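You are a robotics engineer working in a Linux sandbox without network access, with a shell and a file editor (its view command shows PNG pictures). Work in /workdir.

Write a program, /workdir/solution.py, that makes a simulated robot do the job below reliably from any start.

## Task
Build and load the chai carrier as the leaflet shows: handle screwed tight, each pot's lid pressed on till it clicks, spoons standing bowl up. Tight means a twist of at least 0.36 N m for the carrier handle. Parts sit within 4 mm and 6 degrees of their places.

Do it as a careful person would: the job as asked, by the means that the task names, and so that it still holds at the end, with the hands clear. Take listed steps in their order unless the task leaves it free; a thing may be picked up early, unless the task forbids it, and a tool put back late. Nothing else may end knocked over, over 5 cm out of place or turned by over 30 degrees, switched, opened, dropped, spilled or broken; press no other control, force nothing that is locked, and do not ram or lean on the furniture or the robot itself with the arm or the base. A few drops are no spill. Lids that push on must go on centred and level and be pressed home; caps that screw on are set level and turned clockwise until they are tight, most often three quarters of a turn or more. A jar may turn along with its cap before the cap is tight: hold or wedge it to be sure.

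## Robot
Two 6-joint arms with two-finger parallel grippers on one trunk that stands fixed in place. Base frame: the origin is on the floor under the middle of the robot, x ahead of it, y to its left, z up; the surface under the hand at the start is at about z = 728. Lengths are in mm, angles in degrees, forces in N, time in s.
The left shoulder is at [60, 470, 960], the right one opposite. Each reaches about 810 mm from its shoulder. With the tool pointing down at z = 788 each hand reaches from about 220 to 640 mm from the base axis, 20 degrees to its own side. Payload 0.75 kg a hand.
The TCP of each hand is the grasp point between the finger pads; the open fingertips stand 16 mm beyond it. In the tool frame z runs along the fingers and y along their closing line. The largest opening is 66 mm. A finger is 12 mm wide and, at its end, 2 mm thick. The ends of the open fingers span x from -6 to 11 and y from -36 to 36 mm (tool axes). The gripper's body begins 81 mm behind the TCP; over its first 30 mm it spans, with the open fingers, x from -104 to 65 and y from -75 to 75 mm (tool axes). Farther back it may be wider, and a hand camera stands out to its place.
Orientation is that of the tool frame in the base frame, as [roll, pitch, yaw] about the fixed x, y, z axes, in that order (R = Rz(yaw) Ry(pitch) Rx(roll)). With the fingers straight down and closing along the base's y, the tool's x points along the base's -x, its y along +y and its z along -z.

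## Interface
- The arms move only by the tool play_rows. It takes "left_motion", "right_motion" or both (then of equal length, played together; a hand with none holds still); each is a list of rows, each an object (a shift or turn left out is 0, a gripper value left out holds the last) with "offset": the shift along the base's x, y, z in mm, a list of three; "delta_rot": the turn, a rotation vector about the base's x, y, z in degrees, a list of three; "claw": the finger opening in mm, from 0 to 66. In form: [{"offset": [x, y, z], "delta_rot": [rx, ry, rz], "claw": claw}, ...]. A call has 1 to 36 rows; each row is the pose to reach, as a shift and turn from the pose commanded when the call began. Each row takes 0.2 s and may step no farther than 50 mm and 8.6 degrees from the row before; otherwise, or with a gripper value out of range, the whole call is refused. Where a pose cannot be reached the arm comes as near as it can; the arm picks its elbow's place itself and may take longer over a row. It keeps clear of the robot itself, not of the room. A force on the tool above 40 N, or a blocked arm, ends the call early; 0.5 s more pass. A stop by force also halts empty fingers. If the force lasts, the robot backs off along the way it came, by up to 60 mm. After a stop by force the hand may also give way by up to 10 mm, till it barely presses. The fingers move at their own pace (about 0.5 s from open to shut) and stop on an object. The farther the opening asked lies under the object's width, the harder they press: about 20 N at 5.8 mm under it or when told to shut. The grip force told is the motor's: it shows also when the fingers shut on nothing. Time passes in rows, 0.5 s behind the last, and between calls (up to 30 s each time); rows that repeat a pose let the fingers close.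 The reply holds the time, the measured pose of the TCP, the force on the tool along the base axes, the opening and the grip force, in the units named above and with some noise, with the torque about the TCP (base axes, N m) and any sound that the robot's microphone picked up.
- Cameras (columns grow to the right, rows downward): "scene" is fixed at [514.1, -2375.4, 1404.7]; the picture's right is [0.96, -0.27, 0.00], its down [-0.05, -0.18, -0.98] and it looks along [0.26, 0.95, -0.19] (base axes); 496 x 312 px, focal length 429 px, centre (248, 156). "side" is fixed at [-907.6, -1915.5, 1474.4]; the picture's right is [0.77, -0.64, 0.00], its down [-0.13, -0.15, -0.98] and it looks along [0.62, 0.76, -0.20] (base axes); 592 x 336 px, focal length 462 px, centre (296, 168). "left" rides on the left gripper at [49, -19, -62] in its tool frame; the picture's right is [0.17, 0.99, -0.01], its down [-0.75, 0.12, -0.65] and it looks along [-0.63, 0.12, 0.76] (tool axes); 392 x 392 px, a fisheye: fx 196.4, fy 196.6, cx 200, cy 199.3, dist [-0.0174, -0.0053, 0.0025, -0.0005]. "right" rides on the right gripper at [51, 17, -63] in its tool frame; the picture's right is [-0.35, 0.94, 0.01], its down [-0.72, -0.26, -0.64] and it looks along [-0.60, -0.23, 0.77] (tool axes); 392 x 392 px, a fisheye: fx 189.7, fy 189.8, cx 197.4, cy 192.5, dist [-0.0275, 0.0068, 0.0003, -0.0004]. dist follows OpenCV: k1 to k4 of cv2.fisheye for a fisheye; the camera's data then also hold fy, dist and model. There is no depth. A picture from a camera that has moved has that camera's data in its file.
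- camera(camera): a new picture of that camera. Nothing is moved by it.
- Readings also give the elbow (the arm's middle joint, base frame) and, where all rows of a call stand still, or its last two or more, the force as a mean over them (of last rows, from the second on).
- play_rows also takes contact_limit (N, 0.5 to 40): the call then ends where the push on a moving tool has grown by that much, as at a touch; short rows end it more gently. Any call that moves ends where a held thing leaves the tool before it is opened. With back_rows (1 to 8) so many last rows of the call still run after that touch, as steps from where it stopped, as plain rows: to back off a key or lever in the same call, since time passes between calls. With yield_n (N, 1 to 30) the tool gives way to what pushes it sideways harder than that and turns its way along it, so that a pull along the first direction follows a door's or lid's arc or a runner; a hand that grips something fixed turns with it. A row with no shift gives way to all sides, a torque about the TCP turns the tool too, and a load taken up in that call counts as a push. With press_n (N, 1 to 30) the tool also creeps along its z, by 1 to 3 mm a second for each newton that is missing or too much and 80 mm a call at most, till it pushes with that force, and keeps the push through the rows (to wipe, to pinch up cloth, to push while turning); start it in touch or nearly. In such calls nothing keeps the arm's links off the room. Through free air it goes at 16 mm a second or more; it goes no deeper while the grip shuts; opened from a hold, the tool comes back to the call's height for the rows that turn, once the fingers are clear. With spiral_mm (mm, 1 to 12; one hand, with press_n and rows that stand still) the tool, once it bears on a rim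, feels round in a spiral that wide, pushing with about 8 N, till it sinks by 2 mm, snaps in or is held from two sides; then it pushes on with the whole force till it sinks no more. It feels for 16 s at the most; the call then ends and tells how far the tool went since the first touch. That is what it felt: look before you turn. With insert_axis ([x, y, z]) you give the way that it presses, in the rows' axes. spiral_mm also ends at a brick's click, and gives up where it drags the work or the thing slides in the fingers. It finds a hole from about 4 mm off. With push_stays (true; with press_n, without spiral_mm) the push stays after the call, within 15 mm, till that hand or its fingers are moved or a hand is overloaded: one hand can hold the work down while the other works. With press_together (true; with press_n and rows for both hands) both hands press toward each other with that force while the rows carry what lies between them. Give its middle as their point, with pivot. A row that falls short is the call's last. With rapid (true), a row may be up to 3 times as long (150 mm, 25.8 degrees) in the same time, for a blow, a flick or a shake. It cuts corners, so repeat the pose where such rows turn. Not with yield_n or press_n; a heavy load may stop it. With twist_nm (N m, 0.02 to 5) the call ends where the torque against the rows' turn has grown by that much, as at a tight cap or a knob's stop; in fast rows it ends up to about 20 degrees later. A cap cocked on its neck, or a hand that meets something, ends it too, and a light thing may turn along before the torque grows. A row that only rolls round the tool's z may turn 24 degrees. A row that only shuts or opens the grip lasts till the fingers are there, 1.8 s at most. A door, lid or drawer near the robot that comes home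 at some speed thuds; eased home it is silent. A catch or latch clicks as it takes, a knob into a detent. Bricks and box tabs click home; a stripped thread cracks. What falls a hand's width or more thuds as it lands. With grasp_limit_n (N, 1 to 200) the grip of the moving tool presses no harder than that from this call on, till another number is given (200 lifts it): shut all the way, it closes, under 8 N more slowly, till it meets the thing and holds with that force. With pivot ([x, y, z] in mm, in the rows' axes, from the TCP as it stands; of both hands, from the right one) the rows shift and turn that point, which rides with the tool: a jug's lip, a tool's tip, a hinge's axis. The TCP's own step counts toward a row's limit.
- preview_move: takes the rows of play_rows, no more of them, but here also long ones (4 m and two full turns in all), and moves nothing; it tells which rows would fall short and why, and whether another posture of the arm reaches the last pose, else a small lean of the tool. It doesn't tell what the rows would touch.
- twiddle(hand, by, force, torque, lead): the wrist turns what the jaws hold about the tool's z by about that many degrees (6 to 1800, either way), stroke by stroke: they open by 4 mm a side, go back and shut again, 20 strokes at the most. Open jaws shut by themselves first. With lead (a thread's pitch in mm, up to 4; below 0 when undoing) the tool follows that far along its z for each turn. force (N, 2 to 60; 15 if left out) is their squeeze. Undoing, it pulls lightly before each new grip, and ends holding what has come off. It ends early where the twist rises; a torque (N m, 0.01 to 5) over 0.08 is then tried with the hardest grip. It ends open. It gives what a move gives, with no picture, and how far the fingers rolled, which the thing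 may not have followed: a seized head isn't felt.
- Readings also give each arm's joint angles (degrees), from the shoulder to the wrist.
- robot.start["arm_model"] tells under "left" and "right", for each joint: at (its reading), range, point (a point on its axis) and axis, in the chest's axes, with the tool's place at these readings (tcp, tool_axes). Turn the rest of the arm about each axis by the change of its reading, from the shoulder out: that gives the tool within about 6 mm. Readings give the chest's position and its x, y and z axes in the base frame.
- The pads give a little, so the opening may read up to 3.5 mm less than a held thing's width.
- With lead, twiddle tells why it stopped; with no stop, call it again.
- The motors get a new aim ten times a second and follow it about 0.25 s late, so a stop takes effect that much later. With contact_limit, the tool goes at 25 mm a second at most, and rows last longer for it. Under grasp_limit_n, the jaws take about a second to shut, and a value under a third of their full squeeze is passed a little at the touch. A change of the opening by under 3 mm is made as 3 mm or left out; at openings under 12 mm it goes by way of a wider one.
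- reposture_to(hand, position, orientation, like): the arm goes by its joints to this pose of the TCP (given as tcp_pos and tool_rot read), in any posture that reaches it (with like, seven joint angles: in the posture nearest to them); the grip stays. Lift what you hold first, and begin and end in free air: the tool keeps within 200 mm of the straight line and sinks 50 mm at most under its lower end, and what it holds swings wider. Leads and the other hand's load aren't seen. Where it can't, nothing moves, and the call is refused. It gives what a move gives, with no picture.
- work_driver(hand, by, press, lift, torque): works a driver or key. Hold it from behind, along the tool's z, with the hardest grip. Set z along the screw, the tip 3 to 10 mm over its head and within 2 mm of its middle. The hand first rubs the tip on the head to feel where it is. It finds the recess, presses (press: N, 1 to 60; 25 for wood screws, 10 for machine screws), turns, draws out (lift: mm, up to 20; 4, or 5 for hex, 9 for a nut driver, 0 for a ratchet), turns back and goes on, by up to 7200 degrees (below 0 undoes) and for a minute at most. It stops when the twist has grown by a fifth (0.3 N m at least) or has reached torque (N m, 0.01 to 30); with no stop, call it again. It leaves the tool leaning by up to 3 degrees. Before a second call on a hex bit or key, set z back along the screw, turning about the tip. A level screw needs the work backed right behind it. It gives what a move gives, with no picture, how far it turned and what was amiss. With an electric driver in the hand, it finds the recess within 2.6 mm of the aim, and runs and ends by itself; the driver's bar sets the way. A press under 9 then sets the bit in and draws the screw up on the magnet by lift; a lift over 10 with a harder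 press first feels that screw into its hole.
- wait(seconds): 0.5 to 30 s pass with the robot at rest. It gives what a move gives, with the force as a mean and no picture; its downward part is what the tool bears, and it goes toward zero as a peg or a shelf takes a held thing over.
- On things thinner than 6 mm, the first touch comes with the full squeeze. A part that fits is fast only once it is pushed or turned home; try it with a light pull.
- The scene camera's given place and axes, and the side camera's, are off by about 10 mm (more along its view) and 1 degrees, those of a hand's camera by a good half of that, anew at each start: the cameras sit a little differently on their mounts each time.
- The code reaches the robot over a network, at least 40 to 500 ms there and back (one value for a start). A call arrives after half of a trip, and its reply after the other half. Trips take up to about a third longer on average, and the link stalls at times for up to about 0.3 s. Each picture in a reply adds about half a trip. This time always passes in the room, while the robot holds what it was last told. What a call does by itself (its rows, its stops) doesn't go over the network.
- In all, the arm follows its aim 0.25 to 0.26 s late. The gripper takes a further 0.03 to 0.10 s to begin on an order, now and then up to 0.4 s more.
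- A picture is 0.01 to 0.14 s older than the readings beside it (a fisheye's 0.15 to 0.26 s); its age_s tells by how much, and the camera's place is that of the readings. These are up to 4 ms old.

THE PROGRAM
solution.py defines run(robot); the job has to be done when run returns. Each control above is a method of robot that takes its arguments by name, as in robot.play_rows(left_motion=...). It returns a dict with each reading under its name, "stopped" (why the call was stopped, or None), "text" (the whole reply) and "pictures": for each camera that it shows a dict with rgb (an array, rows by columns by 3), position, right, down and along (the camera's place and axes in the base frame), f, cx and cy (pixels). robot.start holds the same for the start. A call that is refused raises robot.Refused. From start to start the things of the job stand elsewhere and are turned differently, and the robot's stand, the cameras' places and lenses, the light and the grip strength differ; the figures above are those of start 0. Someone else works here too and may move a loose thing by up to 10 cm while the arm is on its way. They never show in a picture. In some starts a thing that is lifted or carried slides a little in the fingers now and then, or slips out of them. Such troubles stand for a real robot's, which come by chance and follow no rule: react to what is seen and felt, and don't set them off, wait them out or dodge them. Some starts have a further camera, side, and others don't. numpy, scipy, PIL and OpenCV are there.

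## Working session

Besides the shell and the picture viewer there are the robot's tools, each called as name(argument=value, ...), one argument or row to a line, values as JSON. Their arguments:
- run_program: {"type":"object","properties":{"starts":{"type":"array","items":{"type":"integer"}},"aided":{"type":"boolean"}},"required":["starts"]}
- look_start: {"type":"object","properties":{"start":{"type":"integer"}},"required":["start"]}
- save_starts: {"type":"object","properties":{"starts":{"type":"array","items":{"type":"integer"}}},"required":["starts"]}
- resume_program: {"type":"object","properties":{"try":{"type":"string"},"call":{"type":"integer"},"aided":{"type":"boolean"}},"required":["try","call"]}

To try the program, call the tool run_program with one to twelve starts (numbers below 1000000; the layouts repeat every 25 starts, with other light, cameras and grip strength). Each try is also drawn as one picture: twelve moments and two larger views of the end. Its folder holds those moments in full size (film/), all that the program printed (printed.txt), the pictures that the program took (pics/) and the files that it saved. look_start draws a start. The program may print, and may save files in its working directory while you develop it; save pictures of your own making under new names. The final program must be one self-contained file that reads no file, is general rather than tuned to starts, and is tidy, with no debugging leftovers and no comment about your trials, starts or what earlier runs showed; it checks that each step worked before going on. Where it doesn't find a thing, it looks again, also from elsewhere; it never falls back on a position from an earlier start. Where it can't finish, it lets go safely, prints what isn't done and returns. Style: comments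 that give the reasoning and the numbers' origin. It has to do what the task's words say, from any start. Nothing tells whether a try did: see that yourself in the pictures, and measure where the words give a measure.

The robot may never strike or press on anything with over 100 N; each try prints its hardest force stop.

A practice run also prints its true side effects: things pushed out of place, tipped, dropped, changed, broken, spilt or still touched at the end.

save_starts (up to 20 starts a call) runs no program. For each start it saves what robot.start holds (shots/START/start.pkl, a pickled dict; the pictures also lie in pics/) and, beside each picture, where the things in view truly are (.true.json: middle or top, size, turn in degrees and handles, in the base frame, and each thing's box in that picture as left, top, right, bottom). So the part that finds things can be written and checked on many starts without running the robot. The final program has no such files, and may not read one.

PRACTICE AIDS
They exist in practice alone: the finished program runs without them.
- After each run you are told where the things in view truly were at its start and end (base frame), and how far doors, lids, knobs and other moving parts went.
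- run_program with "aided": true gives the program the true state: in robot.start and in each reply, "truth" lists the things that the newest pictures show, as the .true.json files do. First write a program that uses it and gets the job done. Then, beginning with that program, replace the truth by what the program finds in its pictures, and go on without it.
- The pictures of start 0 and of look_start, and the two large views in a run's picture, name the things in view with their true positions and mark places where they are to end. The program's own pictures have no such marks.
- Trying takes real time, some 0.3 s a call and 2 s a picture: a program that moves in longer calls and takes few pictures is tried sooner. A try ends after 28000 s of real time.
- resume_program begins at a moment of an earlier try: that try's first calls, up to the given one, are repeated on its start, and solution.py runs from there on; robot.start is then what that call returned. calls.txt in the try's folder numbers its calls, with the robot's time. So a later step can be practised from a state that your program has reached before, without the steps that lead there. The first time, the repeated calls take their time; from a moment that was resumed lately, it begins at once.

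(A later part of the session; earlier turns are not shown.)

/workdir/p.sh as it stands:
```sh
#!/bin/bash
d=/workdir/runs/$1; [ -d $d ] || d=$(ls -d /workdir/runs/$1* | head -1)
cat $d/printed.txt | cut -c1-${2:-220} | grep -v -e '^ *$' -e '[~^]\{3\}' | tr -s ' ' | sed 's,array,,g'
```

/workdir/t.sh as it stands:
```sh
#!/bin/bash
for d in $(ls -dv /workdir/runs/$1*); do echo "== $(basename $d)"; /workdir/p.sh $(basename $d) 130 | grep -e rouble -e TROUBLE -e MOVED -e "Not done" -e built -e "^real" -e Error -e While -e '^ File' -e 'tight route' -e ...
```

run_program(
  starts=[80,229,231,232,233,234,235,236,237,238,239,240],
  aided=true,
)

```text
start 80: the program ran to its end; ended at 1518 s after 909 calls; force stops 0; side effects: none; picture: runs/068_start80/film.png
truly, at the start (base frame, mm): carrier base middle [607.0, -84.0, 762.0], turned -91.0 degrees; spacer sleeve middle [396.0, -427.0, 751.0], turned -162.0 degrees; ring plate middle [434.0, -53.0, 751.0], turned 87.0 degrees; cutting glass middle [410.0, 197.0, 777.0], turned 30.0 degrees; cutting glass middle [392.0, 267.0, 777.0], turned 129.0 degrees; cutting glass middle [559.0, 168.0, 777.0], turned 77.0 degrees; cutting glass middle [636.0, 272.0, 777.0], turned 93.0 degrees; cutting glass middle [708.0, 148.0, 777.0], turned 100.0 degrees; cutting glass middle [738.0, 239.0, 777.0], turned 152.0 degrees; white sugar pot middle [643.0, -412.0, 769.0], turned -89.0 degrees; green fennel pot middle [608.0, -329.0, 769.0], turned 31.0 degrees; stirring spoon middle [400.0, -331.0, 800.0], turned -79.0 degrees; stirring spoon middle [408.0, -374.0, 800.0], turned -158.0 degrees; carrier handle middle [341.0, -273.0, 746.0], turned -56.0 degrees; white pot lid middle [483.0,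 -291.0, 747.0], turned 85.0 degrees; green pot lid middle [509.0, -445.0, 747.0], turned 142.0 degrees
truly, at the end (base frame, mm): carrier base middle [586.0, -82.0, 762.0], turned -98.0 degrees; ring plate middle [586.0, -83.0, 774.0], turned 82.0 degrees; cutting glass middle [619.0, -138.0, 782.0], turned 92.0 degrees; cutting glass middle [631.0, -39.0, 782.0], turned -109.0 degrees; cutting glass middle [538.0, -127.0, 782.0], turned 168.0 degrees; cutting glass middle [553.0, -28.0, 782.0], turned 55.0 degrees; cutting glass middle [562.0, 50.0, 782.0], turned 42.0 degrees; cutting glass middle [643.0, 39.0, 782.0], turned 84.0 degrees; white sugar pot middle [606.0, -215.0, 774.0], turned 13.0 degrees; green fennel pot middle [527.0, -202.0, 774.0], turned 65.0 degrees; stirring spoon middle [640.0, -94.0, 799.0], turned 112.0 degrees; stirring spoon middle [531.0, -74.0, 799.0], turned -176.0 degrees; carrier handle middle [586.0, -82.0, 847.0], turned 41.0 degrees; white pot lid middle [606.0, -215.0, 814.0], turned 117.0 degrees; green pot lid middle [527.0, -202.0, 814.0], turned -180.0 degrees; spoon block middle [399.0, -323.0, 752.0], turned -80.0 degrees

start 229: the program ran to its end; ended at 1671 s after 926 calls; force stops 0; side effects: none; picture: runs/068_start229/film.png
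truly, at the start (base frame, mm): carrier base middle [549.0, 4.0, 744.0], turned -84.0 degrees; spacer sleeve middle [379.0, -414.0, 733.0], turned 108.0 degrees; ring plate middle [374.0, -25.0, 734.0], turned 94.0 degrees; cutting glass middle [310.0, 218.0, 759.0], turned 112.0 degrees; cutting glass middle [306.0, 310.0, 759.0], turned 30.0 degrees; cutting glass middle [427.0, 202.0, 759.0], turned -88.0 degrees; cutting glass middle [590.0, -419.0, 759.0], turned 87.0 degrees; cutting glass middle [517.0, 236.0, 759.0], turned -32.0 degrees; cutting glass middle [553.0, -243.0, 759.0], turned -115.0 degrees; white sugar pot middle [613.0, 281.0, 751.0], turned 114.0 degrees; green fennel pot middle [444.0, 312.0, 751.0], turned 149.0 degrees; stirring spoon middle [355.0, -292.0, 782.0], turned -81.0 degrees; stirring spoon middle [367.0, -337.0, 782.0], turned -166.0 degrees; carrier handle middle [484.0, -330.0, 728.0], turned 3.0 degrees; white pot lid middle [758.0, -325.0, 730.0], turned -3.0 degrees; green pot lid middle [582.0, -311.0, 730.0], turned 127.0 degrees
truly, at the end (base frame, mm): carrier base middle [552.0, 1.0, 744.0], turned -89.0 degrees; spacer sleeve middle [553.0, 0.0, 738.0], turned 87.0 degrees; ring plate middle [553.0, 1.0, 756.0], turned 92.0 degrees; cutting glass middle [511.0, 49.0, 764.0], turned -36.0 degrees; cutting glass middle [508.0, 127.0, 764.0], turned -67.0 degrees; cutting glass middle [590.0, 53.0, 764.0], turned 113.0 degrees; cutting glass middle [594.0, -48.0, 764.0], turned -110.0 degrees; cutting glass middle [589.0, 131.0, 764.0], turned -59.0 degrees; cutting glass middle [514.0, -50.0, 764.0], turned -33.0 degrees; white sugar pot middle [596.0, -126.0, 756.0], turned 147.0 degrees; green fennel pot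 middle [517.0, -128.0, 756.0], turned 91.0 degrees; stirring spoon middle [608.0, 1.0, 781.0], turned 110.0 degrees; stirring spoon middle [497.0, -4.0, 781.0], turned 171.0 degrees; carrier handle middle [552.0, 1.0, 829.0], turned -158.0 degrees; white pot lid middle [596.0, -126.0, 796.0], turned 107.0 degrees; green pot lid middle [517.0, -128.0, 796.0], turned 159.0 degrees

start 231: the program ran to its end; ended at 1583 s after 911 calls; force stops 0; side effects: none; picture: runs/068_start231/film.png
truly, at the start (base frame, mm): carrier base middle [534.0, 23.0, 747.0], turned -91.0 degrees; spacer sleeve middle [570.0, -303.0, 736.0], turned 20.0 degrees; ring plate middle [352.0, -33.0, 736.0], turned 92.0 degrees; cutting glass middle [355.0, 219.0, 761.0], turned 100.0 degrees; cutting glass middle [300.0, 337.0, 761.0], turned 108.0 degrees; cutting glass middle [575.0, -244.0, 761.0], turned 4.0 degrees; cutting glass middle [665.0, -202.0, 761.0], turned -12.0 degrees; cutting glass middle [560.0, 243.0, 761.0], turned -129.0 degrees; cutting glass middle [708.0, 330.0, 761.0], turned 93.0 degrees; white sugar pot middle [383.0, 303.0, 754.0], turned 140.0 degrees; green fennel pot middle [471.0, 231.0, 754.0], turned 98.0 degrees; stirring spoon middle [336.0, -296.0, 785.0], turned -107.0 degrees; stirring spoon middle [342.0, -339.0, 785.0], turned -63.0 degrees; carrier handle middle [458.0, -346.0, 730.0], turned 11.0 degrees; white pot lid middle [747.0, -351.0, 732.0], turned -95.0 degrees; green pot lid middle [389.0, -396.0, 732.0], turned -39.0 degrees
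truly, at the end (base frame, mm): carrier base middle [538.0, 24.0, 747.0], turned -90.0 degrees; spacer sleeve middle [538.0, 24.0, 740.0], turned -14.0 degrees; ring plate middle [537.0, 23.0, 759.0], turned 90.0 degrees; cutting glass middle [577.0, 74.0, 766.0], turned -119.0 degrees; cutting glass middle [578.0, 151.0, 766.0], turned 69.0 degrees; cutting glass middle [577.0, -26.0, 766.0], turned 24.0 degrees; cutting glass middle [496.0, -26.0, 766.0], turned -12.0 degrees; cutting glass middle [496.0, 72.0, 766.0], turned 151.0 degrees; cutting glass middle [497.0, 151.0, 766.0], turned -36.0 degrees; white sugar pot middle [575.0, -105.0, 759.0], turned -150.0 degrees; green fennel pot middle [496.0, -104.0, 759.0], turned 160.0 degrees; stirring spoon middle [482.0, 20.0, 784.0], turned -153.0 degrees; stirring spoon middle [598.0, 20.0, 784.0], turned -53.0 degrees; carrier handle middle [538.0, 24.0, 831.0], turned 169.0 degrees; white pot lid middle [575.0, -105.0, 798.0], turned 45.0 degrees; green pot lid middle [496.0, -104.0, 798.0], turned -18.0 degrees

start 232: the program ran to its end; ended at 1732 s after 959 calls; force stops 0; side effects: none; picture: runs/068_start232/film.png
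truly, at the start (base frame, mm): carrier base middle [487.0, -118.0, 758.0], turned 81.0 degrees; spacer sleeve middle [605.0, -402.0, 747.0], turned 57.0 degrees; ring plate middle [312.0, -82.0, 747.0], turned -98.0 degrees; cutting glass middle [351.0, 141.0, 773.0], turned 4.0 degrees; cutting glass middle [378.0, -374.0, 773.0], turned 82.0 degrees; cutting glass middle [499.0, -447.0, 773.0], turned 84.0 degrees; cutting glass middle [413.0, 241.0, 773.0], turned -100.0 degrees; cutting glass middle [543.0, 149.0, 773.0], turned 52.0 degrees; cutting glass middle [681.0, 184.0, 773.0], turned 146.0 degrees; white sugar pot middle [473.0, 122.0, 765.0], turned -45.0 degrees; green fennel pot middle [343.0, 247.0, 765.0], turned -45.0 degrees; stirring spoon middle [239.0, -358.0, 796.0], turned -112.0 degrees; stirring spoon middle [222.0, -399.0, 796.0], turned -112.0 degrees; carrier handle middle [272.0, -380.0, 745.0], turned -12.0 degrees; white pot lid middle [211.0, -500.0, 743.0], turned 10.0 degrees; green pot lid middle [467.0, -326.0, 743.0], turned -156.0 degrees
truly, at the end (base frame, mm): carrier base middle [465.0, -117.0, 758.0], turned 77.0 degrees; spacer sleeve middle [465.0, -117.0, 752.0], turned 101.0 degrees; ring plate middle [466.0, -117.0, 770.0], turned 77.0 degrees; cutting glass middle [515.0, -77.0, 778.0], turned -149.0 degrees; cutting glass middle [415.0, -155.0, 778.0], turned -73.0 degrees; cutting glass middle [491.0, -174.0, 778.0], turned -39.0 degrees; cutting glass middle [535.0, -1.0, 778.0], turned -144.0 degrees; cutting glass middle [438.0, -59.0, 778.0], turned -1.0 degrees; cutting glass middle [455.0, 17.0, 778.0], turned 13.0 degrees; white sugar pot middle [476.0, -249.0, 770.0], turned 63.0 degrees; green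 fennel pot middle [397.0, -232.0, 770.0], turned 25.0 degrees; stirring spoon middle [519.0, -131.0, 795.0], turned 101.0 degrees; stirring spoon middle [411.0, -101.0, 795.0], turned -17.0 degrees; carrier handle middle [465.0, -117.0, 843.0], turned -144.0 degrees; white pot lid middle [476.0, -249.0, 810.0], turned -43.0 degrees; green pot lid middle [397.0, -232.0, 810.0], turned -143.0 degrees

start 233: the program ran to its end; ended at 1555 s after 880 calls; force stops 0; side effects: none; picture: runs/068_start233/film.png
truly, at the start (base frame, mm): carrier base middle [542.0, -37.0, 763.0], turned -89.0 degrees; spacer sleeve middle [472.0, -444.0, 752.0], turned 101.0 degrees; ring plate middle [361.0, -63.0, 752.0], turned 95.0 degrees; cutting glass middle [313.0, 165.0, 777.0], turned -13.0 degrees; cutting glass middle [267.0, 259.0, 777.0], turned -5.0 degrees; cutting glass middle [554.0, -288.0, 777.0], turned 44.0 degrees; cutting glass middle [463.0, 276.0, 777.0], turned 158.0 degrees; cutting glass middle [501.0, 184.0, 777.0], turned -85.0 degrees; cutting glass middle [643.0, 248.0, 777.0], turned 49.0 degrees; white sugar pot middle [692.0, -409.0, 770.0], turned 62.0 degrees; green fennel pot middle [379.0, 191.0, 770.0], turned 130.0 degrees; stirring spoon middle [375.0, -401.0, 801.0], turned -73.0 degrees; stirring spoon middle [388.0, -443.0, 801.0], turned -73.0 degrees; carrier handle middle [453.0, -337.0, 747.0], turned -39.0 degrees; white pot lid middle [592.0, -368.0, 748.0], turned 10.0 degrees; green pot lid middle [709.0, -317.0, 748.0], turned -84.0 degrees
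truly, at the end (base frame, mm): carrier base middle [537.0, -45.0, 763.0], turned -95.0 degrees; ring plate middle [537.0, -45.0, 775.0], turned -95.0 degrees; cutting glass middle [492.0, -91.0, 782.0], turned -79.0 degrees; cutting glass middle [587.0, 78.0, 782.0], turned -21.0 degrees; cutting glass middle [572.0, -99.0, 782.0], turned -161.0 degrees; cutting glass middle [508.0, 85.0, 782.0], turned 53.0 degrees; cutting glass middle [581.0, 0.0, 782.0], turned 120.0 degrees; cutting glass middle [500.0, 8.0, 782.0], turned 34.0 degrees; white sugar pot middle [564.0, -177.0, 775.0], turned 136.0 degrees; green fennel pot middle [484.0, -170.0, 775.0], turned 107.0 degrees; stirring spoon middle [477.0, -38.0, 800.0], turned 7.0 degrees; carrier handle middle [537.0, -45.0, 847.0], turned -134.0 degrees; white pot lid middle [564.0, -177.0, 814.0], turned 23.0 degrees; green pot lid middle [484.0, -170.0, 814.0], turned 11.0 degrees; spoon block middle [371.0, -394.0, 753.0], turned -73.0 degrees; blue tiffin tin middle [481.0, -537.0, 759.0], turned 10.0 degrees

start 234: the program ran to its end; ended at 971 s after 511 calls; force stops 0; side effects: none; picture: runs/068_start234/film.png
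truly, at the start (base frame, mm): carrier base middle [550.0, -30.0, 750.0], turned -94.0 degrees; spacer sleeve middle [406.0, -405.0, 739.0], turned -26.0 degrees; ring plate middle [360.0, 3.0, 739.0], turned 98.0 degrees; cutting glass middle [688.0, -280.0, 765.0], turned -16.0 degrees; cutting glass middle [341.0, 313.0, 765.0], turned 90.0 degrees; cutting glass middle [420.0, 250.0, 765.0], turned -4.0 degrees; cutting glass middle [435.0, 325.0, 765.0], turned 7.0 degrees; cutting glass middle [535.0, -276.0, 765.0], turned -39.0 degrees; cutting glass middle [518.0, 289.0, 765.0], turned 143.0 degrees; white sugar pot middle [322.0, 228.0, 757.0], turned -159.0 degrees; green fennel pot middle [550.0, 219.0, 757.0], turned -176.0 degrees; stirring spoon middle [299.0, -287.0, 788.0], turned -179.0 degrees; stirring spoon middle [324.0, -320.0, 788.0], turned 131.0 degrees; carrier handle middle [315.0, -440.0, 734.0], turned -116.0 degrees; white pot lid middle [444.0, -359.0, 735.0], turned 38.0 degrees; green pot lid middle [406.0, -216.0, 735.0], turned 100.0 degrees
truly, at the end (base frame, mm): carrier base middle [550.0, -27.0, 750.0], turned -94.0 degrees; spacer sleeve middle [551.0, -27.0, 744.0], turned 147.0 degrees; ring plate middle [351.0, -6.0, 739.0], turned 96.0 degrees; cutting glass middle [688.0, -280.0, 765.0], turned -16.0 degrees; cutting glass middle [341.0, 313.0, 765.0], turned 90.0 degrees; cutting glass middle [420.0, 250.0, 765.0], turned -4.0 degrees; cutting glass middle [435.0, 325.0, 765.0], turned 7.0 degrees; cutting glass middle [535.0, -276.0, 765.0], turned -39.0 degrees; cutting glass middle [518.0, 289.0, 765.0], turned 143.0 degrees; white sugar pot middle [322.0, 228.0, 757.0], turned -159.0 degrees; green fennel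 pot middle [550.0, 219.0, 757.0], turned -176.0 degrees; stirring spoon middle [299.0, -287.0, 788.0], turned -179.0 degrees; stirring spoon middle [324.0, -320.0, 788.0], turned 131.0 degrees; carrier handle middle [315.0, -440.0, 734.0], turned -116.0 degrees; white pot lid middle [444.0, -359.0, 735.0], turned 38.0 degrees; green pot lid middle [406.0, -216.0, 735.0], turned 100.0 degrees

start 235: the program ran to its end; ended at 2063 s after 1259 calls; force stops 0; side effects: none; picture: runs/068_start235/film.png
truly, at the start (base frame, mm): carrier base middle [538.0, 106.0, 755.0], turned -79.0 degrees; spacer sleeve middle [479.0, -290.0, 744.0], turned -127.0 degrees; ring plate middle [350.0, 88.0, 744.0], turned -76.0 degrees; cutting glass middle [305.0, 299.0, 769.0], turned -41.0 degrees; cutting glass middle [585.0, -160.0, 769.0], turned 18.0 degrees; cutting glass middle [224.0, 388.0, 769.0], turned 0.0 degrees; cutting glass middle [393.0, 355.0, 769.0], turned 146.0 degrees; cutting glass middle [548.0, 398.0, 769.0], turned 7.0 degrees; cutting glass middle [614.0, 505.0, 769.0], turned -144.0 degrees; white sugar pot middle [418.0, 458.0, 762.0], turned -132.0 degrees; green fennel pot middle [428.0, -318.0, 762.0], turned -53.0 degrees; stirring spoon middle [398.0, -167.0, 793.0], turned -104.0 degrees; stirring spoon middle [404.0, -208.0, 793.0], turned -5.0 degrees; carrier handle middle [450.0, -222.0, 738.0], turned 136.0 degrees; white pot lid middle [685.0, -229.0, 740.0], turned 57.0 degrees; green pot lid middle [570.0, -250.0, 740.0], turned 86.0 degrees
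truly, at the end (base frame, mm): carrier base middle [534.0, 109.0, 755.0], turned -75.0 degrees; spacer sleeve middle [534.0, 109.0, 748.0], turned 17.0 degrees; ring plate middle [533.0, 108.0, 767.0], turned 105.0 degrees; cutting glass middle [507.0, 49.0, 774.0], turned -118.0 degrees; cutting glass middle [586.0, 69.0, 774.0], turned 112.0 degrees; cutting glass middle [539.0, 243.0, 774.0], turned 45.0 degrees; cutting glass middle [559.0, 168.0, 774.0], turned -90.0 degrees; cutting glass middle [481.0, 146.0, 774.0], turned 112.0 degrees; cutting glass middle [460.0, 222.0, 774.0], turned -179.0 degrees; white sugar pot middle [604.0, -5.0, 767.0], turned -77.0 degrees; green fennel pot middle [526.0, -26.0, 767.0], turned 61.0 degrees; stirring spoon middle [445.0, -160.0, 730.0], turned 22.0 degrees; stirring spoon middle [591.0, 121.0, 792.0], turned 92.0 degrees; carrier handle middle [534.0, 109.0, 839.0], turned -166.0 degrees; white pot lid middle [604.0, -5.0, 806.0], turned 132.0 degrees; green pot lid middle [526.0, -26.0, 806.0], turned 121.0 degrees

start 236: the program ran to its end; ended at 1728 s after 877 calls; force stops 0; side effects: none; picture: runs/068_start236/film.png
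truly, at the start (base frame, mm): carrier base middle [561.0, 24.0, 757.0], turned -92.0 degrees; spacer sleeve middle [465.0, -287.0, 746.0], turned 77.0 degrees; ring plate middle [384.0, 39.0, 747.0], turned 85.0 degrees; cutting glass middle [512.0, 280.0, 772.0], turned -39.0 degrees; cutting glass middle [525.0, -236.0, 772.0], turned -79.0 degrees; cutting glass middle [456.0, -198.0, 772.0], turned 89.0 degrees; cutting glass middle [498.0, 367.0, 772.0], turned -174.0 degrees; cutting glass middle [617.0, 256.0, 772.0], turned 100.0 degrees; cutting glass middle [356.0, 370.0, 772.0], turned -121.0 degrees; white sugar pot middle [690.0, 334.0, 764.0], turned -16.0 degrees; green fennel pot middle [360.0, 263.0, 764.0], turned -153.0 degrees; stirring spoon middle [350.0, -304.0, 795.0], turned -55.0 degrees; stirring spoon middle [335.0, -345.0, 795.0], turned -36.0 degrees; carrier handle middle [315.0, -246.0, 741.0], turned 138.0 degrees; white pot lid middle [546.0, -310.0, 743.0], turned 3.0 degrees; green pot lid middle [654.0, -292.0, 743.0], turned -13.0 degrees
truly, at the end (base frame, mm): carrier base middle [562.0, 30.0, 757.0], turned -90.0 degrees; spacer sleeve middle [562.0, 30.0, 751.0], turned 28.0 degrees; ring plate middle [562.0, 30.0, 770.0], turned 90.0 degrees; cutting glass middle [521.0, 78.0, 777.0], turned -148.0 degrees; cutting glass middle [602.0, -20.0, 777.0], turned -99.0 degrees; cutting glass middle [521.0, -20.0, 777.0], turned -141.0 degrees; cutting glass middle [599.0, 159.0, 777.0], turned 137.0 degrees; cutting glass middle [600.0, 81.0, 777.0], turned -19.0 degrees; cutting glass middle [519.0, 159.0, 777.0], turned 129.0 degrees; white sugar pot middle [602.0, -98.0, 769.0], turned -77.0 degrees; green fennel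 pot middle [522.0, -98.0, 769.0], turned -84.0 degrees; stirring spoon middle [620.0, 32.0, 794.0], turned 108.0 degrees; stirring spoon middle [502.0, 29.0, 794.0], turned -13.0 degrees; carrier handle middle [562.0, 30.0, 842.0], turned -173.0 degrees; white pot lid middle [602.0, -98.0, 809.0], turned 33.0 degrees; green pot lid middle [522.0, -98.0, 809.0], turned 55.0 degrees

start 237: the program ran to its end; ended at 1602 s after 980 calls; force stops 0; side effects: none; picture: runs/068_start237/film.png
truly, at the start (base frame, mm): carrier base middle [555.0, 8.0, 753.0], turned -80.0 degrees; spacer sleeve middle [431.0, -396.0, 742.0], turned -127.0 degrees; ring plate middle [360.0, -7.0, 742.0], turned 99.0 degrees; cutting glass middle [330.0, 217.0, 767.0], turned 150.0 degrees; cutting glass middle [357.0, 328.0, 767.0], turned 14.0 degrees; cutting glass middle [434.0, 241.0, 767.0], turned -159.0 degrees; cutting glass middle [250.0, 322.0, 767.0], turned -171.0 degrees; cutting glass middle [472.0, 321.0, 767.0], turned 152.0 degrees; cutting glass middle [557.0, 275.0, 767.0], turned -164.0 degrees; white sugar pot middle [362.0, -448.0, 760.0], turned 66.0 degrees; green fennel pot middle [443.0, -285.0, 760.0], turned -156.0 degrees; stirring spoon middle [359.0, -290.0, 791.0], turned -71.0 degrees; stirring spoon middle [373.0, -332.0, 791.0], turned -87.0 degrees; carrier handle middle [545.0, -282.0, 737.0], turned 121.0 degrees; white pot lid middle [624.0, -203.0, 738.0], turned 176.0 degrees; green pot lid middle [584.0, -362.0, 738.0], turned -99.0 degrees
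truly, at the end (base frame, mm): carrier base middle [546.0, 5.0, 753.0], turned -83.0 degrees; spacer sleeve middle [546.0, 4.0, 747.0], turned 92.0 degrees; ring plate middle [545.0, 4.0, 765.0], turned 97.0 degrees; cutting glass middle [590.0, -40.0, 772.0], turned -153.0 degrees; cutting glass middle [568.0, 136.0, 772.0], turned -8.0 degrees; cutting glass middle [510.0, -51.0, 772.0], turned 138.0 degrees; cutting glass middle [490.0, 124.0, 772.0], turned 88.0 degrees; cutting glass middle [497.0, 48.0, 772.0], turned -10.0 degrees; cutting glass middle [579.0, 57.0, 772.0], turned 4.0 degrees; white sugar pot middle [600.0, -119.0, 765.0], turned 126.0 degrees; green fennel pot middle [521.0, -128.0, 765.0], turned -78.0 degrees; stirring spoon middle [488.0, -2.0, 790.0], turned 137.0 degrees; stirring spoon middle [604.0, 12.0, 790.0], turned -99.0 degrees; carrier handle middle [546.0, 5.0, 837.0], turned 48.0 degrees; white pot lid middle [600.0, -119.0, 804.0], turned -137.0 degrees; green pot lid middle [521.0, -128.0, 804.0], turned -33.0 degrees

start 238: the program ran to its end; ended at 1759 s after 923 calls; force stops 0; side effects: none; picture: runs/068_start238/film.png
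truly, at the start (base frame, mm): carrier base middle [510.0, 25.0, 748.0], turned -88.0 degrees; spacer sleeve middle [428.0, -342.0, 737.0], turned -170.0 degrees; ring plate middle [310.0, 31.0, 737.0], turned 93.0 degrees; cutting glass middle [360.0, -248.0, 762.0], turned -84.0 degrees; cutting glass middle [275.0, 356.0, 762.0], turned -111.0 degrees; cutting glass middle [483.0, 247.0, 762.0], turned -74.0 degrees; cutting glass middle [379.0, 353.0, 762.0], turned -91.0 degrees; cutting glass middle [654.0, 380.0, 762.0], turned 18.0 degrees; cutting glass middle [286.0, 258.0, 762.0], turned -13.0 degrees; white sugar pot middle [434.0, -212.0, 755.0], turned -169.0 degrees; green fennel pot middle [389.0, 264.0, 755.0], turned 142.0 degrees; stirring spoon middle [287.0, -262.0, 786.0], turned -109.0 degrees; stirring spoon middle [284.0, -304.0, 786.0], turned 18.0 degrees; carrier handle middle [225.0, -263.0, 733.0], turned 159.0 degrees; white pot lid middle [510.0, -335.0, 733.0], turned -111.0 degrees; green pot lid middle [595.0, -193.0, 733.0], turned -38.0 degrees
truly, at the end (base frame, mm): carrier base middle [492.0, 10.0, 748.0], turned -100.0 degrees; spacer sleeve middle [492.0, 10.0, 742.0], turned 36.0 degrees; ring plate middle [493.0, 11.0, 760.0], turned -99.0 degrees; cutting glass middle [523.0, -46.0, 767.0], turned 133.0 degrees; cutting glass middle [551.0, 131.0, 767.0], turned -149.0 degrees; cutting glass middle [444.0, -32.0, 767.0], turned 58.0 degrees; cutting glass middle [459.0, 66.0, 767.0], turned 91.0 degrees; cutting glass middle [473.0, 143.0, 767.0], turned 70.0 degrees; cutting glass middle [541.0, 53.0, 767.0], turned 129.0 degrees; white sugar pot middle [511.0, -123.0, 760.0], turned -168.0 degrees; green fennel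 pot middle [433.0, -111.0, 760.0], turned -161.0 degrees; stirring spoon middle [548.0, 1.0, 785.0], turned 83.0 degrees; stirring spoon middle [436.0, 21.0, 785.0], turned -2.0 degrees; carrier handle middle [492.0, 10.0, 832.0], turned 178.0 degrees; white pot lid middle [511.0, -123.0, 799.0], turned -90.0 degrees; green pot lid middle [433.0, -111.0, 799.0], turned 32.0 degrees

start 239: the program ran to its end; ended at 1600 s after 876 calls; force stops 0; side effects: none; picture: runs/068_start239/film.png
truly, at the start (base frame, mm): carrier base middle [510.0, 450.0, 762.0], turned -63.0 degrees; spacer sleeve middle [588.0, 46.0, 750.0], turned 68.0 degrees; ring plate middle [318.0, 402.0, 751.0], turned -70.0 degrees; cutting glass middle [464.0, 67.0, 776.0], turned -159.0 degrees; cutting glass middle [237.0, 699.0, 776.0], turned -129.0 degrees; cutting glass middle [566.0, 708.0, 776.0], turned 19.0 degrees; cutting glass middle [489.0, 178.0, 776.0], turned -155.0 degrees; cutting glass middle [443.0, 715.0, 776.0], turned 49.0 degrees; cutting glass middle [244.0, 619.0, 776.0], turned -8.0 degrees; white sugar pot middle [315.0, 693.0, 768.0], turned -65.0 degrees; green fennel pot middle [499.0, 790.0, 768.0], turned 108.0 degrees; stirring spoon middle [342.0, 126.0, 800.0], turned -92.0 degrees; stirring spoon middle [350.0, 82.0, 800.0], turned 164.0 degrees; carrier handle middle [339.0, -17.0, 745.0], turned -114.0 degrees; white pot lid middle [659.0, 109.0, 747.0], turned 99.0 degrees; green pot lid middle [613.0, 219.0, 747.0], turned -135.0 degrees
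truly, at the end (base frame, mm): carrier base middle [522.0, 451.0, 762.0], turned -65.0 degrees; ring plate middle [522.0, 451.0, 774.0], turned 115.0 degrees; cutting glass middle [581.0, 421.0, 781.0], turned -76.0 degrees; cutting glass middle [464.0, 478.0, 781.0], turned 45.0 degrees; cutting glass middle [506.0, 584.0, 781.0], turned -16.0 degrees; cutting glass middle [508.0, 389.0, 781.0], turned 50.0 degrees; cutting glass middle [434.0, 549.0, 781.0], turned 53.0 degrees; cutting glass middle [536.0, 513.0, 781.0], turned 17.0 degrees; white sugar pot middle [613.0, 351.0, 773.0], turned -100.0 degrees; green fennel pot middle [538.0, 319.0, 773.0], turned 40.0 degrees; stirring spoon middle [473.0, 425.0, 799.0], turned -157.0 degrees; carrier handle middle [522.0, 451.0, 846.0], turned -41.0 degrees; white pot lid middle [613.0, 351.0, 813.0], turned -157.0 degrees; green pot lid middle [538.0, 319.0, 813.0], turned -111.0 degrees; plate rest middle [319.0, 403.0, 741.0], turned -73.0 degrees; locking spoon middle [443.0, -219.0, 751.0], turned -76.0 degrees

start 240: the program ran to its end; ended at 1701 s after 947 calls; force stops 0; side effects: none; picture: runs/068_start240/film.png
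truly, at the start (base frame, mm): carrier base middle [512.0, 19.0, 748.0], turned -81.0 degrees; spacer sleeve middle [263.0, -284.0, 737.0], turned -174.0 degrees; ring plate middle [339.0, -1.0, 737.0], turned -81.0 degrees; cutting glass middle [496.0, -198.0, 763.0], turned -111.0 degrees; cutting glass middle [287.0, 370.0, 763.0], turned 64.0 degrees; cutting glass middle [402.0, 221.0, 763.0], turned -10.0 degrees; cutting glass middle [413.0, 342.0, 763.0], turned 129.0 degrees; cutting glass middle [472.0, 285.0, 763.0], turned -13.0 degrees; cutting glass middle [596.0, -193.0, 763.0], turned 42.0 degrees; white sugar pot middle [281.0, 220.0, 755.0], turned 19.0 degrees; green fennel pot middle [610.0, 386.0, 755.0], turned -117.0 degrees; stirring spoon middle [344.0, -273.0, 786.0], turned -108.0 degrees; stirring spoon middle [354.0, -316.0, 786.0], turned -97.0 degrees; carrier handle middle [427.0, -346.0, 732.0], turned 134.0 degrees; white pot lid middle [588.0, -306.0, 733.0], turned -150.0 degrees; green pot lid middle [685.0, -253.0, 733.0], turned 26.0 degrees
truly, at the end (base frame, mm): carrier base middle [511.0, 16.0, 748.0], turned -84.0 degrees; spacer sleeve middle [512.0, 16.0, 742.0], turned -66.0 degrees; ring plate middle [511.0, 15.0, 760.0], turned 97.0 degrees; cutting glass middle [556.0, -30.0, 768.0], turned 35.0 degrees; cutting glass middle [455.0, 137.0, 768.0], turned -39.0 degrees; cutting glass middle [546.0, 70.0, 768.0], turned -154.0 degrees; cutting glass middle [536.0, 146.0, 768.0], turned 95.0 degrees; cutting glass middle [466.0, 60.0, 768.0], turned 111.0 degrees; cutting glass middle [478.0, -39.0, 768.0], turned 8.0 degrees; white sugar pot middle [566.0, -108.0, 760.0], turned 126.0 degrees; green fennel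 pot middle [486.0, -117.0, 760.0], turned -166.0 degrees; stirring spoon middle [456.0, 9.0, 785.0], turned -148.0 degrees; stirring spoon middle [568.0, 20.0, 785.0], turned -64.0 degrees; carrier handle middle [511.0, 16.0, 833.0], turned -165.0 degrees; white pot lid middle [566.0, -108.0, 800.0], turned -121.0 degrees; green pot lid middle [486.0, -117.0, 800.0], turned 149.0 degrees
```

```bash
cd /workdir; ./t.sh 068 24 | grep -v -e "^real" -e TROUBLE; ./p.sh 068_start234 190 | sed -n '/CHECKPOINT 1 /,$p' | head -70
```

```text
== 068_start80
[210/61] tight route 0.13
Trouble with the spoons' lean checked: the spoon's bowl is not seen.
The carrier is built and loaded.
== 068_start229
The carrier is built and loaded.
== 068_start231
Trouble with the handle screwed on tight: the handle cannot be placed as it is held.
[593/102] !!MOVED cutting glass [708.0, 330.0, 761.0] [780.0, 348.0, 761.0] 0 hands [115, 909]
Trouble with glass 6 in its hole: the glass is not where it should be.
The carrier is built and loaded.
== 068_start232
[217/66] !!MOVED cutting glass [378.0, -374.0, 773.0] [372.0, -431.0, 773.0] 0 hands [870, 135]
[225/67] !!MOVED cutting glass [372.0, -430.0, 773.0] [376.0, -416.0, 777.0] 16 hands [855, 107]
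[229/68] !!MOVED cutting glass [375.0, -418.0, 776.0] [372.0, -427.0, 773.0] 0 hands [867, 244]
Trouble with glass 2 in its hole: the glass is not where it should be.
The carrier is built and loaded.
== 068_start233
The carrier is built and loaded.
== 068_start234
Trouble with the ring plate on the base: the plate cannot be placed as it is held.
[181/68] CLEARING Trouble('the plate cannot be placed as it is held') set_aside>best_place
While clearing the right hand: the plate cannot be placed as it is held.
[181/68] CLEARING Trouble('the plate cannot be placed as it is held') set_aside>best_place
While clearing the right hand: the plate cannot be placed as it is held.
Trouble with the ring plate on the base: the plate cannot be placed as it is held.
[236/82] CLEARING Trouble('the plate cannot be placed as it is held') set_aside>best_place
While clearing the left hand: the plate cannot be placed as it is held.
[236/82] CLEARING Trouble('the plate cannot be placed as it is held') set_aside>best_place
While clearing the left hand: the plate cannot be placed as it is held.
[318/111] robot says {'stopped': 'stopped in row 5 (right hand): the held thing left the tool; the commanded pose is now the me
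Trouble with the ring plate on the base: the plate has slipped out of the fingers.
Trouble with the ring plate on the base: the plate cannot be placed as it is held.
[409/143] CLEARING Trouble('the plate cannot be placed as it is held') set_aside>best_place
While clearing the right hand: the plate cannot be placed as it is held.
[409/143] CLEARING Trouble('the plate cannot be placed as it is held') set_aside>best_place
While clearing the right hand: the plate cannot be placed as it is held.
Trouble with the ring plate on the base: the plate cannot be placed as it is held.
[499/175] CLEARING Trouble('the plate cannot be placed as it is held') set_aside>best_place
== 068_start235
[538/90] !!MOVED cutting glass [224.0, 388.0, 769.0] [272.0, 300.0, 769.0] 0 hands [111, 750]
Trouble with glass 5 in its hole: the glass is not where it should be.
Trouble with the far spoon in its hole: the spoon does not go into its place.
[854/141] CLEARING Trouble('something is in the way of the spoon') set_aside>put_down
While clearing the left hand: something is in the way of the spoon.
[922/149] CLEARING Trouble('something is in the way of the spoon') set_aside>put_down
While clearing the left hand: something is in the way of the spoon.
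[927/149] !!MOVED stirring spoon [401.0, -170.0, 818.0] [445.0, -160.0, 730.0] 90 hands [108, 381]
[927/149] robot says {'heard': 'thud'}
Trouble with the near spoon in its hole: no loose spoon is to be seen.
Trouble with the near spoon in its hole: no loose spoon is to be seen.
Trouble with the near spoon in its hole: no loose spoon is to be seen.
Trouble with the near spoon in its hole: no loose spoon is to be seen.
Trouble with the near spoon in its hole: no loose spoon is to be seen.
Not done: the near spoon in its hole.
== 068_start236
The carrier is built and loaded.
== 068_start237
Trouble with the spoons' lean checked: the carrier is not where it was.
The carrier is built and loaded.
== 068_start238
Trouble with the far spoon in its hole: the spoon is not where it should be.
The carrier is built and loaded.
== 068_start239
[113/40] tight route 0.6
Trouble with the ring plate on the base: no free way for the left arm.
[113/40] CLEARING Trouble('the plate cannot be placed as it is held') set_aside>best_place
While clearing the left hand: the plate cannot be placed as it is held.
[113/40] CLEARING Trouble('the plate cannot be placed as it is held') set_aside>best_place
While clearing the left hand: the plate cannot be placed as it is held.
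[120/40] !!MOVED ring plate [328.0, 403.0, 780.0] [329.0, 403.0, 751.0] 0 hands [58, 854]
[157/50] tight route 0.6
Trouble with the ring plate on the base: no free way for the left arm.
[157/50] CLEARING Trouble('the plate cannot be placed as it is held') set_aside>best_place
While clearing the left hand: the plate cannot be placed as it is held.
[157/50] CLEARING Trouble('the plate cannot be placed as it is held') set_aside>best_place
While clearing the left hand: the plate cannot be placed as it is held.
[165/50] !!MOVED ring plate [339.0, 404.0, 774.0] [339.0, 404.0, 751.0] 0 hands [52, 854]
[245/81] tight route 0.58
[561/107] !!MOVED cutting glass [443.0, 715.0, 776.0] [371.0, 774.0, 776.0] 0 hands [160, 1207]
Trouble with glass 5 in its hole: the glass is not where it should be.
Trouble with the near spoon in its hole: the spoon is not where it should be.
The carrier is built and loaded.
== 068_start240
[530/87] !!MOVED cutting glass [472.0, 285.0, 763.0] [544.0, 310.0, 763.0] 0 hands [100, 783]
Trouble with glass 4 in its hole: the glass is not where it should be.
The carrier is built and loaded.
[144/58] CHECKPOINT 1 clock 291.3
[152/59] carrier 0.86 328 [ 1.8 0.5 -1.7 -0.4 -0.2 -0.2]
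[160/61] carrier 0.91 447 [-2.1 -0.5 0.2 -0.5 0. 0.2]
[160/61] correction True [-2.1 -0.5 1.8 0. 0. 0.2]
[160/61] PLAN plate right True 2.83 2.0 2.0 [ -0. -42.7 3.4] [547. -25.3 761.9]
[163/62] seen plate 1.92 [-0.1 -0. 0.7 -0. 0.1 -0. ]
[165/62] at [-0.1 0.8 0.5 -0.3 0. -0. ]
[166/62] width 45.6 [ 0.7 0.1 1. -0.1 0.1 0.2]
[168/63] hold plate 0.92 115 [ 0.9 0.1 -0.1 0.2 -0.2 0.1] 45.6
[170/64] hold plate 0.92 114 [ 0. 0. 0. 0. -0.1 -0. ] 45.6
[172/65] hold plate 0.9 114 [ 0. -0. -0. -0. 0. -0.] 45.6
[174/66] hold plate 0.93 130 [ 1.4 -0.2 -1.9 0.9 -11.5 0.2] 45.6
[176/67] hold plate 0.95 130 [-0. 0.1 -0. 0. -0. -0. ] 45.6
[180/68] carrier 0.9 328 [-0.2 -0.1 -1.7 -0.4 -0.2 -0. ]
[181/68] watched [-0.2 -0.1 -0. 0. 0. -0. ] [([550.0, -27.0, 750.0], -94.0, 0)]
Trouble with the ring plate on the base: the plate cannot be placed as it is held.
[181/68] TROUBLE Trouble at fit_plate>best_place
[181/68] CLEARING Trouble('the plate cannot be placed as it is held') set_aside>best_place
While clearing the right hand: the plate cannot be placed as it is held.
[181/68] CLEARING Trouble('the plate cannot be placed as it is held') set_aside>best_place
While clearing the right hand: the plate cannot be placed as it is held.
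[192/69] carrier 0.89 275 [-0.7 0.4 -2.4 -0.3 0.3 0.2]
[199/72] looked again []
[206/73] carrier 0.89 282 [-0.2 0.3 -2.3 -0.3 0.4 0. ]
[214/75] carrier 0.87 494 [ 1.7 -0.6 0.1 -0.4 -0.3 -0.5]
[214/75] correction True [ 1.7 -0.6 2.4 0. 0. -0.5]
[214/75] PLAN plate left True 3.15 0.74 0.0 [ 0. 42.5 3.5] [547.4 -24.4 759.7]
[218/76] seen plate 1.88 [ 0. 0.3 -0. -0.1 0. -0. ]
[220/76] at [-0.5 -0.6 0.4 -0.1 0.1 0.2]
[221/76] width 45.6 [-0.7 -1.4 0.8 0.1 0.1 0.2]
[223/77] hold plate 0.94 125 [-0.4 -0. 0.1 0.3 -0. 0.2] 45.6
[225/78] hold plate 0.93 125 [ 0. -0. 0. 0. 0. 0.] 45.6
[227/79] hold plate 0.96 125 [-0. -0. 0. 0. 0. -0.] 45.6
[229/80] hold plate 0.93 141 [ 1.5 -0.1 -1.9 0.2 -11.5 -0.1] 45.6
[231/81] hold plate 0.93 141 [ 0.1 -0.1 -0.1 0. -0.1 0. ] 45.6
[235/82] carrier 0.89 307 [ 0.2 0. -2.9 -0.3 0.2 -0.1]
[236/82] watched [ 0.2 0. -0.6 0. 0. -0.1] [([550.0, -27.0, 750.0], -94.0, 0)]
Trouble with the ring plate on the base: the plate cannot be placed as it is held.
[236/82] TROUBLE Trouble at fit_plate>best_place
[236/82] CLEARING Trouble('the plate cannot be placed as it is held') set_aside>best_place
While clearing the left hand: the plate cannot be placed as it is held.
[236/82] CLEARING Trouble('the plate cannot be placed as it is held') set_aside>best_place
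While clearing the left hand: the plate cannot be placed as it is held.
[246/83] carrier 0.91 277 [-1.9 0.6 -2.3 -0.3 0.3 0.4]
[291/104] looked again []
[297/105] carrier 0.86 326 [ 3.4 -0.1 -1.9 -0.3 -0.1 -0.4]
[304/107] carrier 0.92 453 [-2.3 -0.6 0.2 -0.5 0. 0.2]
[304/107] correction True [-2.3 -0.6 2.2 0. 0. 0.2]
[304/107] PLAN plate right True 4.13 4.58 4.0 [ -0. -42.8 3.3] [547.8 -24. 759.9]
[307/108] seen plate 1.92 [-0.4 -0.1 0.6 -0.1 0.1 0. ]
[310/108] at [-0.2 0.6 -0.7 -0.2 0.1 -0.1]
[311/108] width 47.2 [ 0.2 -0.3 -0.4 -0.1 0.1 -0.1]
[313/109] hold plate 0.93 138 [ 2.2 0.1 -1.8 0.3 -10.5 0. ] 47.2
[315/110] hold plate 0.97 185 [ 1.4 0. -1.3 0.2 -10.3 -0. ] 47.2
[317/111] hold plate 0.91 228 [ 1.4 -0. -1.4 0.1 -11.1 0. ] 47.2
[318/111] robot says {'stopped': 'stopped in row 5 (right hand): the held thing left the tool; the commanded pose is now the measured one', 'stopped in row 5 (right hand)': 'the held thin
Trouble with the ring plate on the base: the plate has slipped out of the fingers.
[318/111] TROUBLE Trouble at fit_plate>lift_plate>move>_devfollow>follow>play
[325/112] carrier 0.88 313 [-0.5 0.6 -2.1 -0.4 0.3 0.1]
[372/133] looked again []
[378/134] carrier 0.92 327 [ 2.4 -0.3 -1.4 -0.4 -0.2 -0.5]
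[386/136] carrier 0.92 452 [-1.9 -0.4 0.5 -0.5 0. 0.3]
[386/136] correction True [-1.9 -0.4 1.9 0. 0. 0.3]
[386/136] PLAN plate right True 4.33 0.06 0.0 [ 0. 42.5 3.5] [547.7 -24.5 760.1]
[391/137] seen plate 1.98 [ 0.2 0.1 0.5 0.1 -0. -0. ]
[393/137] at [ 0.7 -0.6 0.5 -0.1 0.2 0.3]
[394/137] width 45.6 [-0.4 0.6 0.9 -0.1 0.2 0.1]
[396/138] hold plate 0.94 110 [-0.8 -0. -0.5 -0. -0.1 -0.1] 45.6
[398/139] hold plate 0.94 110 [ 0. -0. -0. 0. -0. 0.] 45.6
[400/140] hold plate 0.94 109 [-0. -0.1 0. -0. -0. 0. ] 45.6
```

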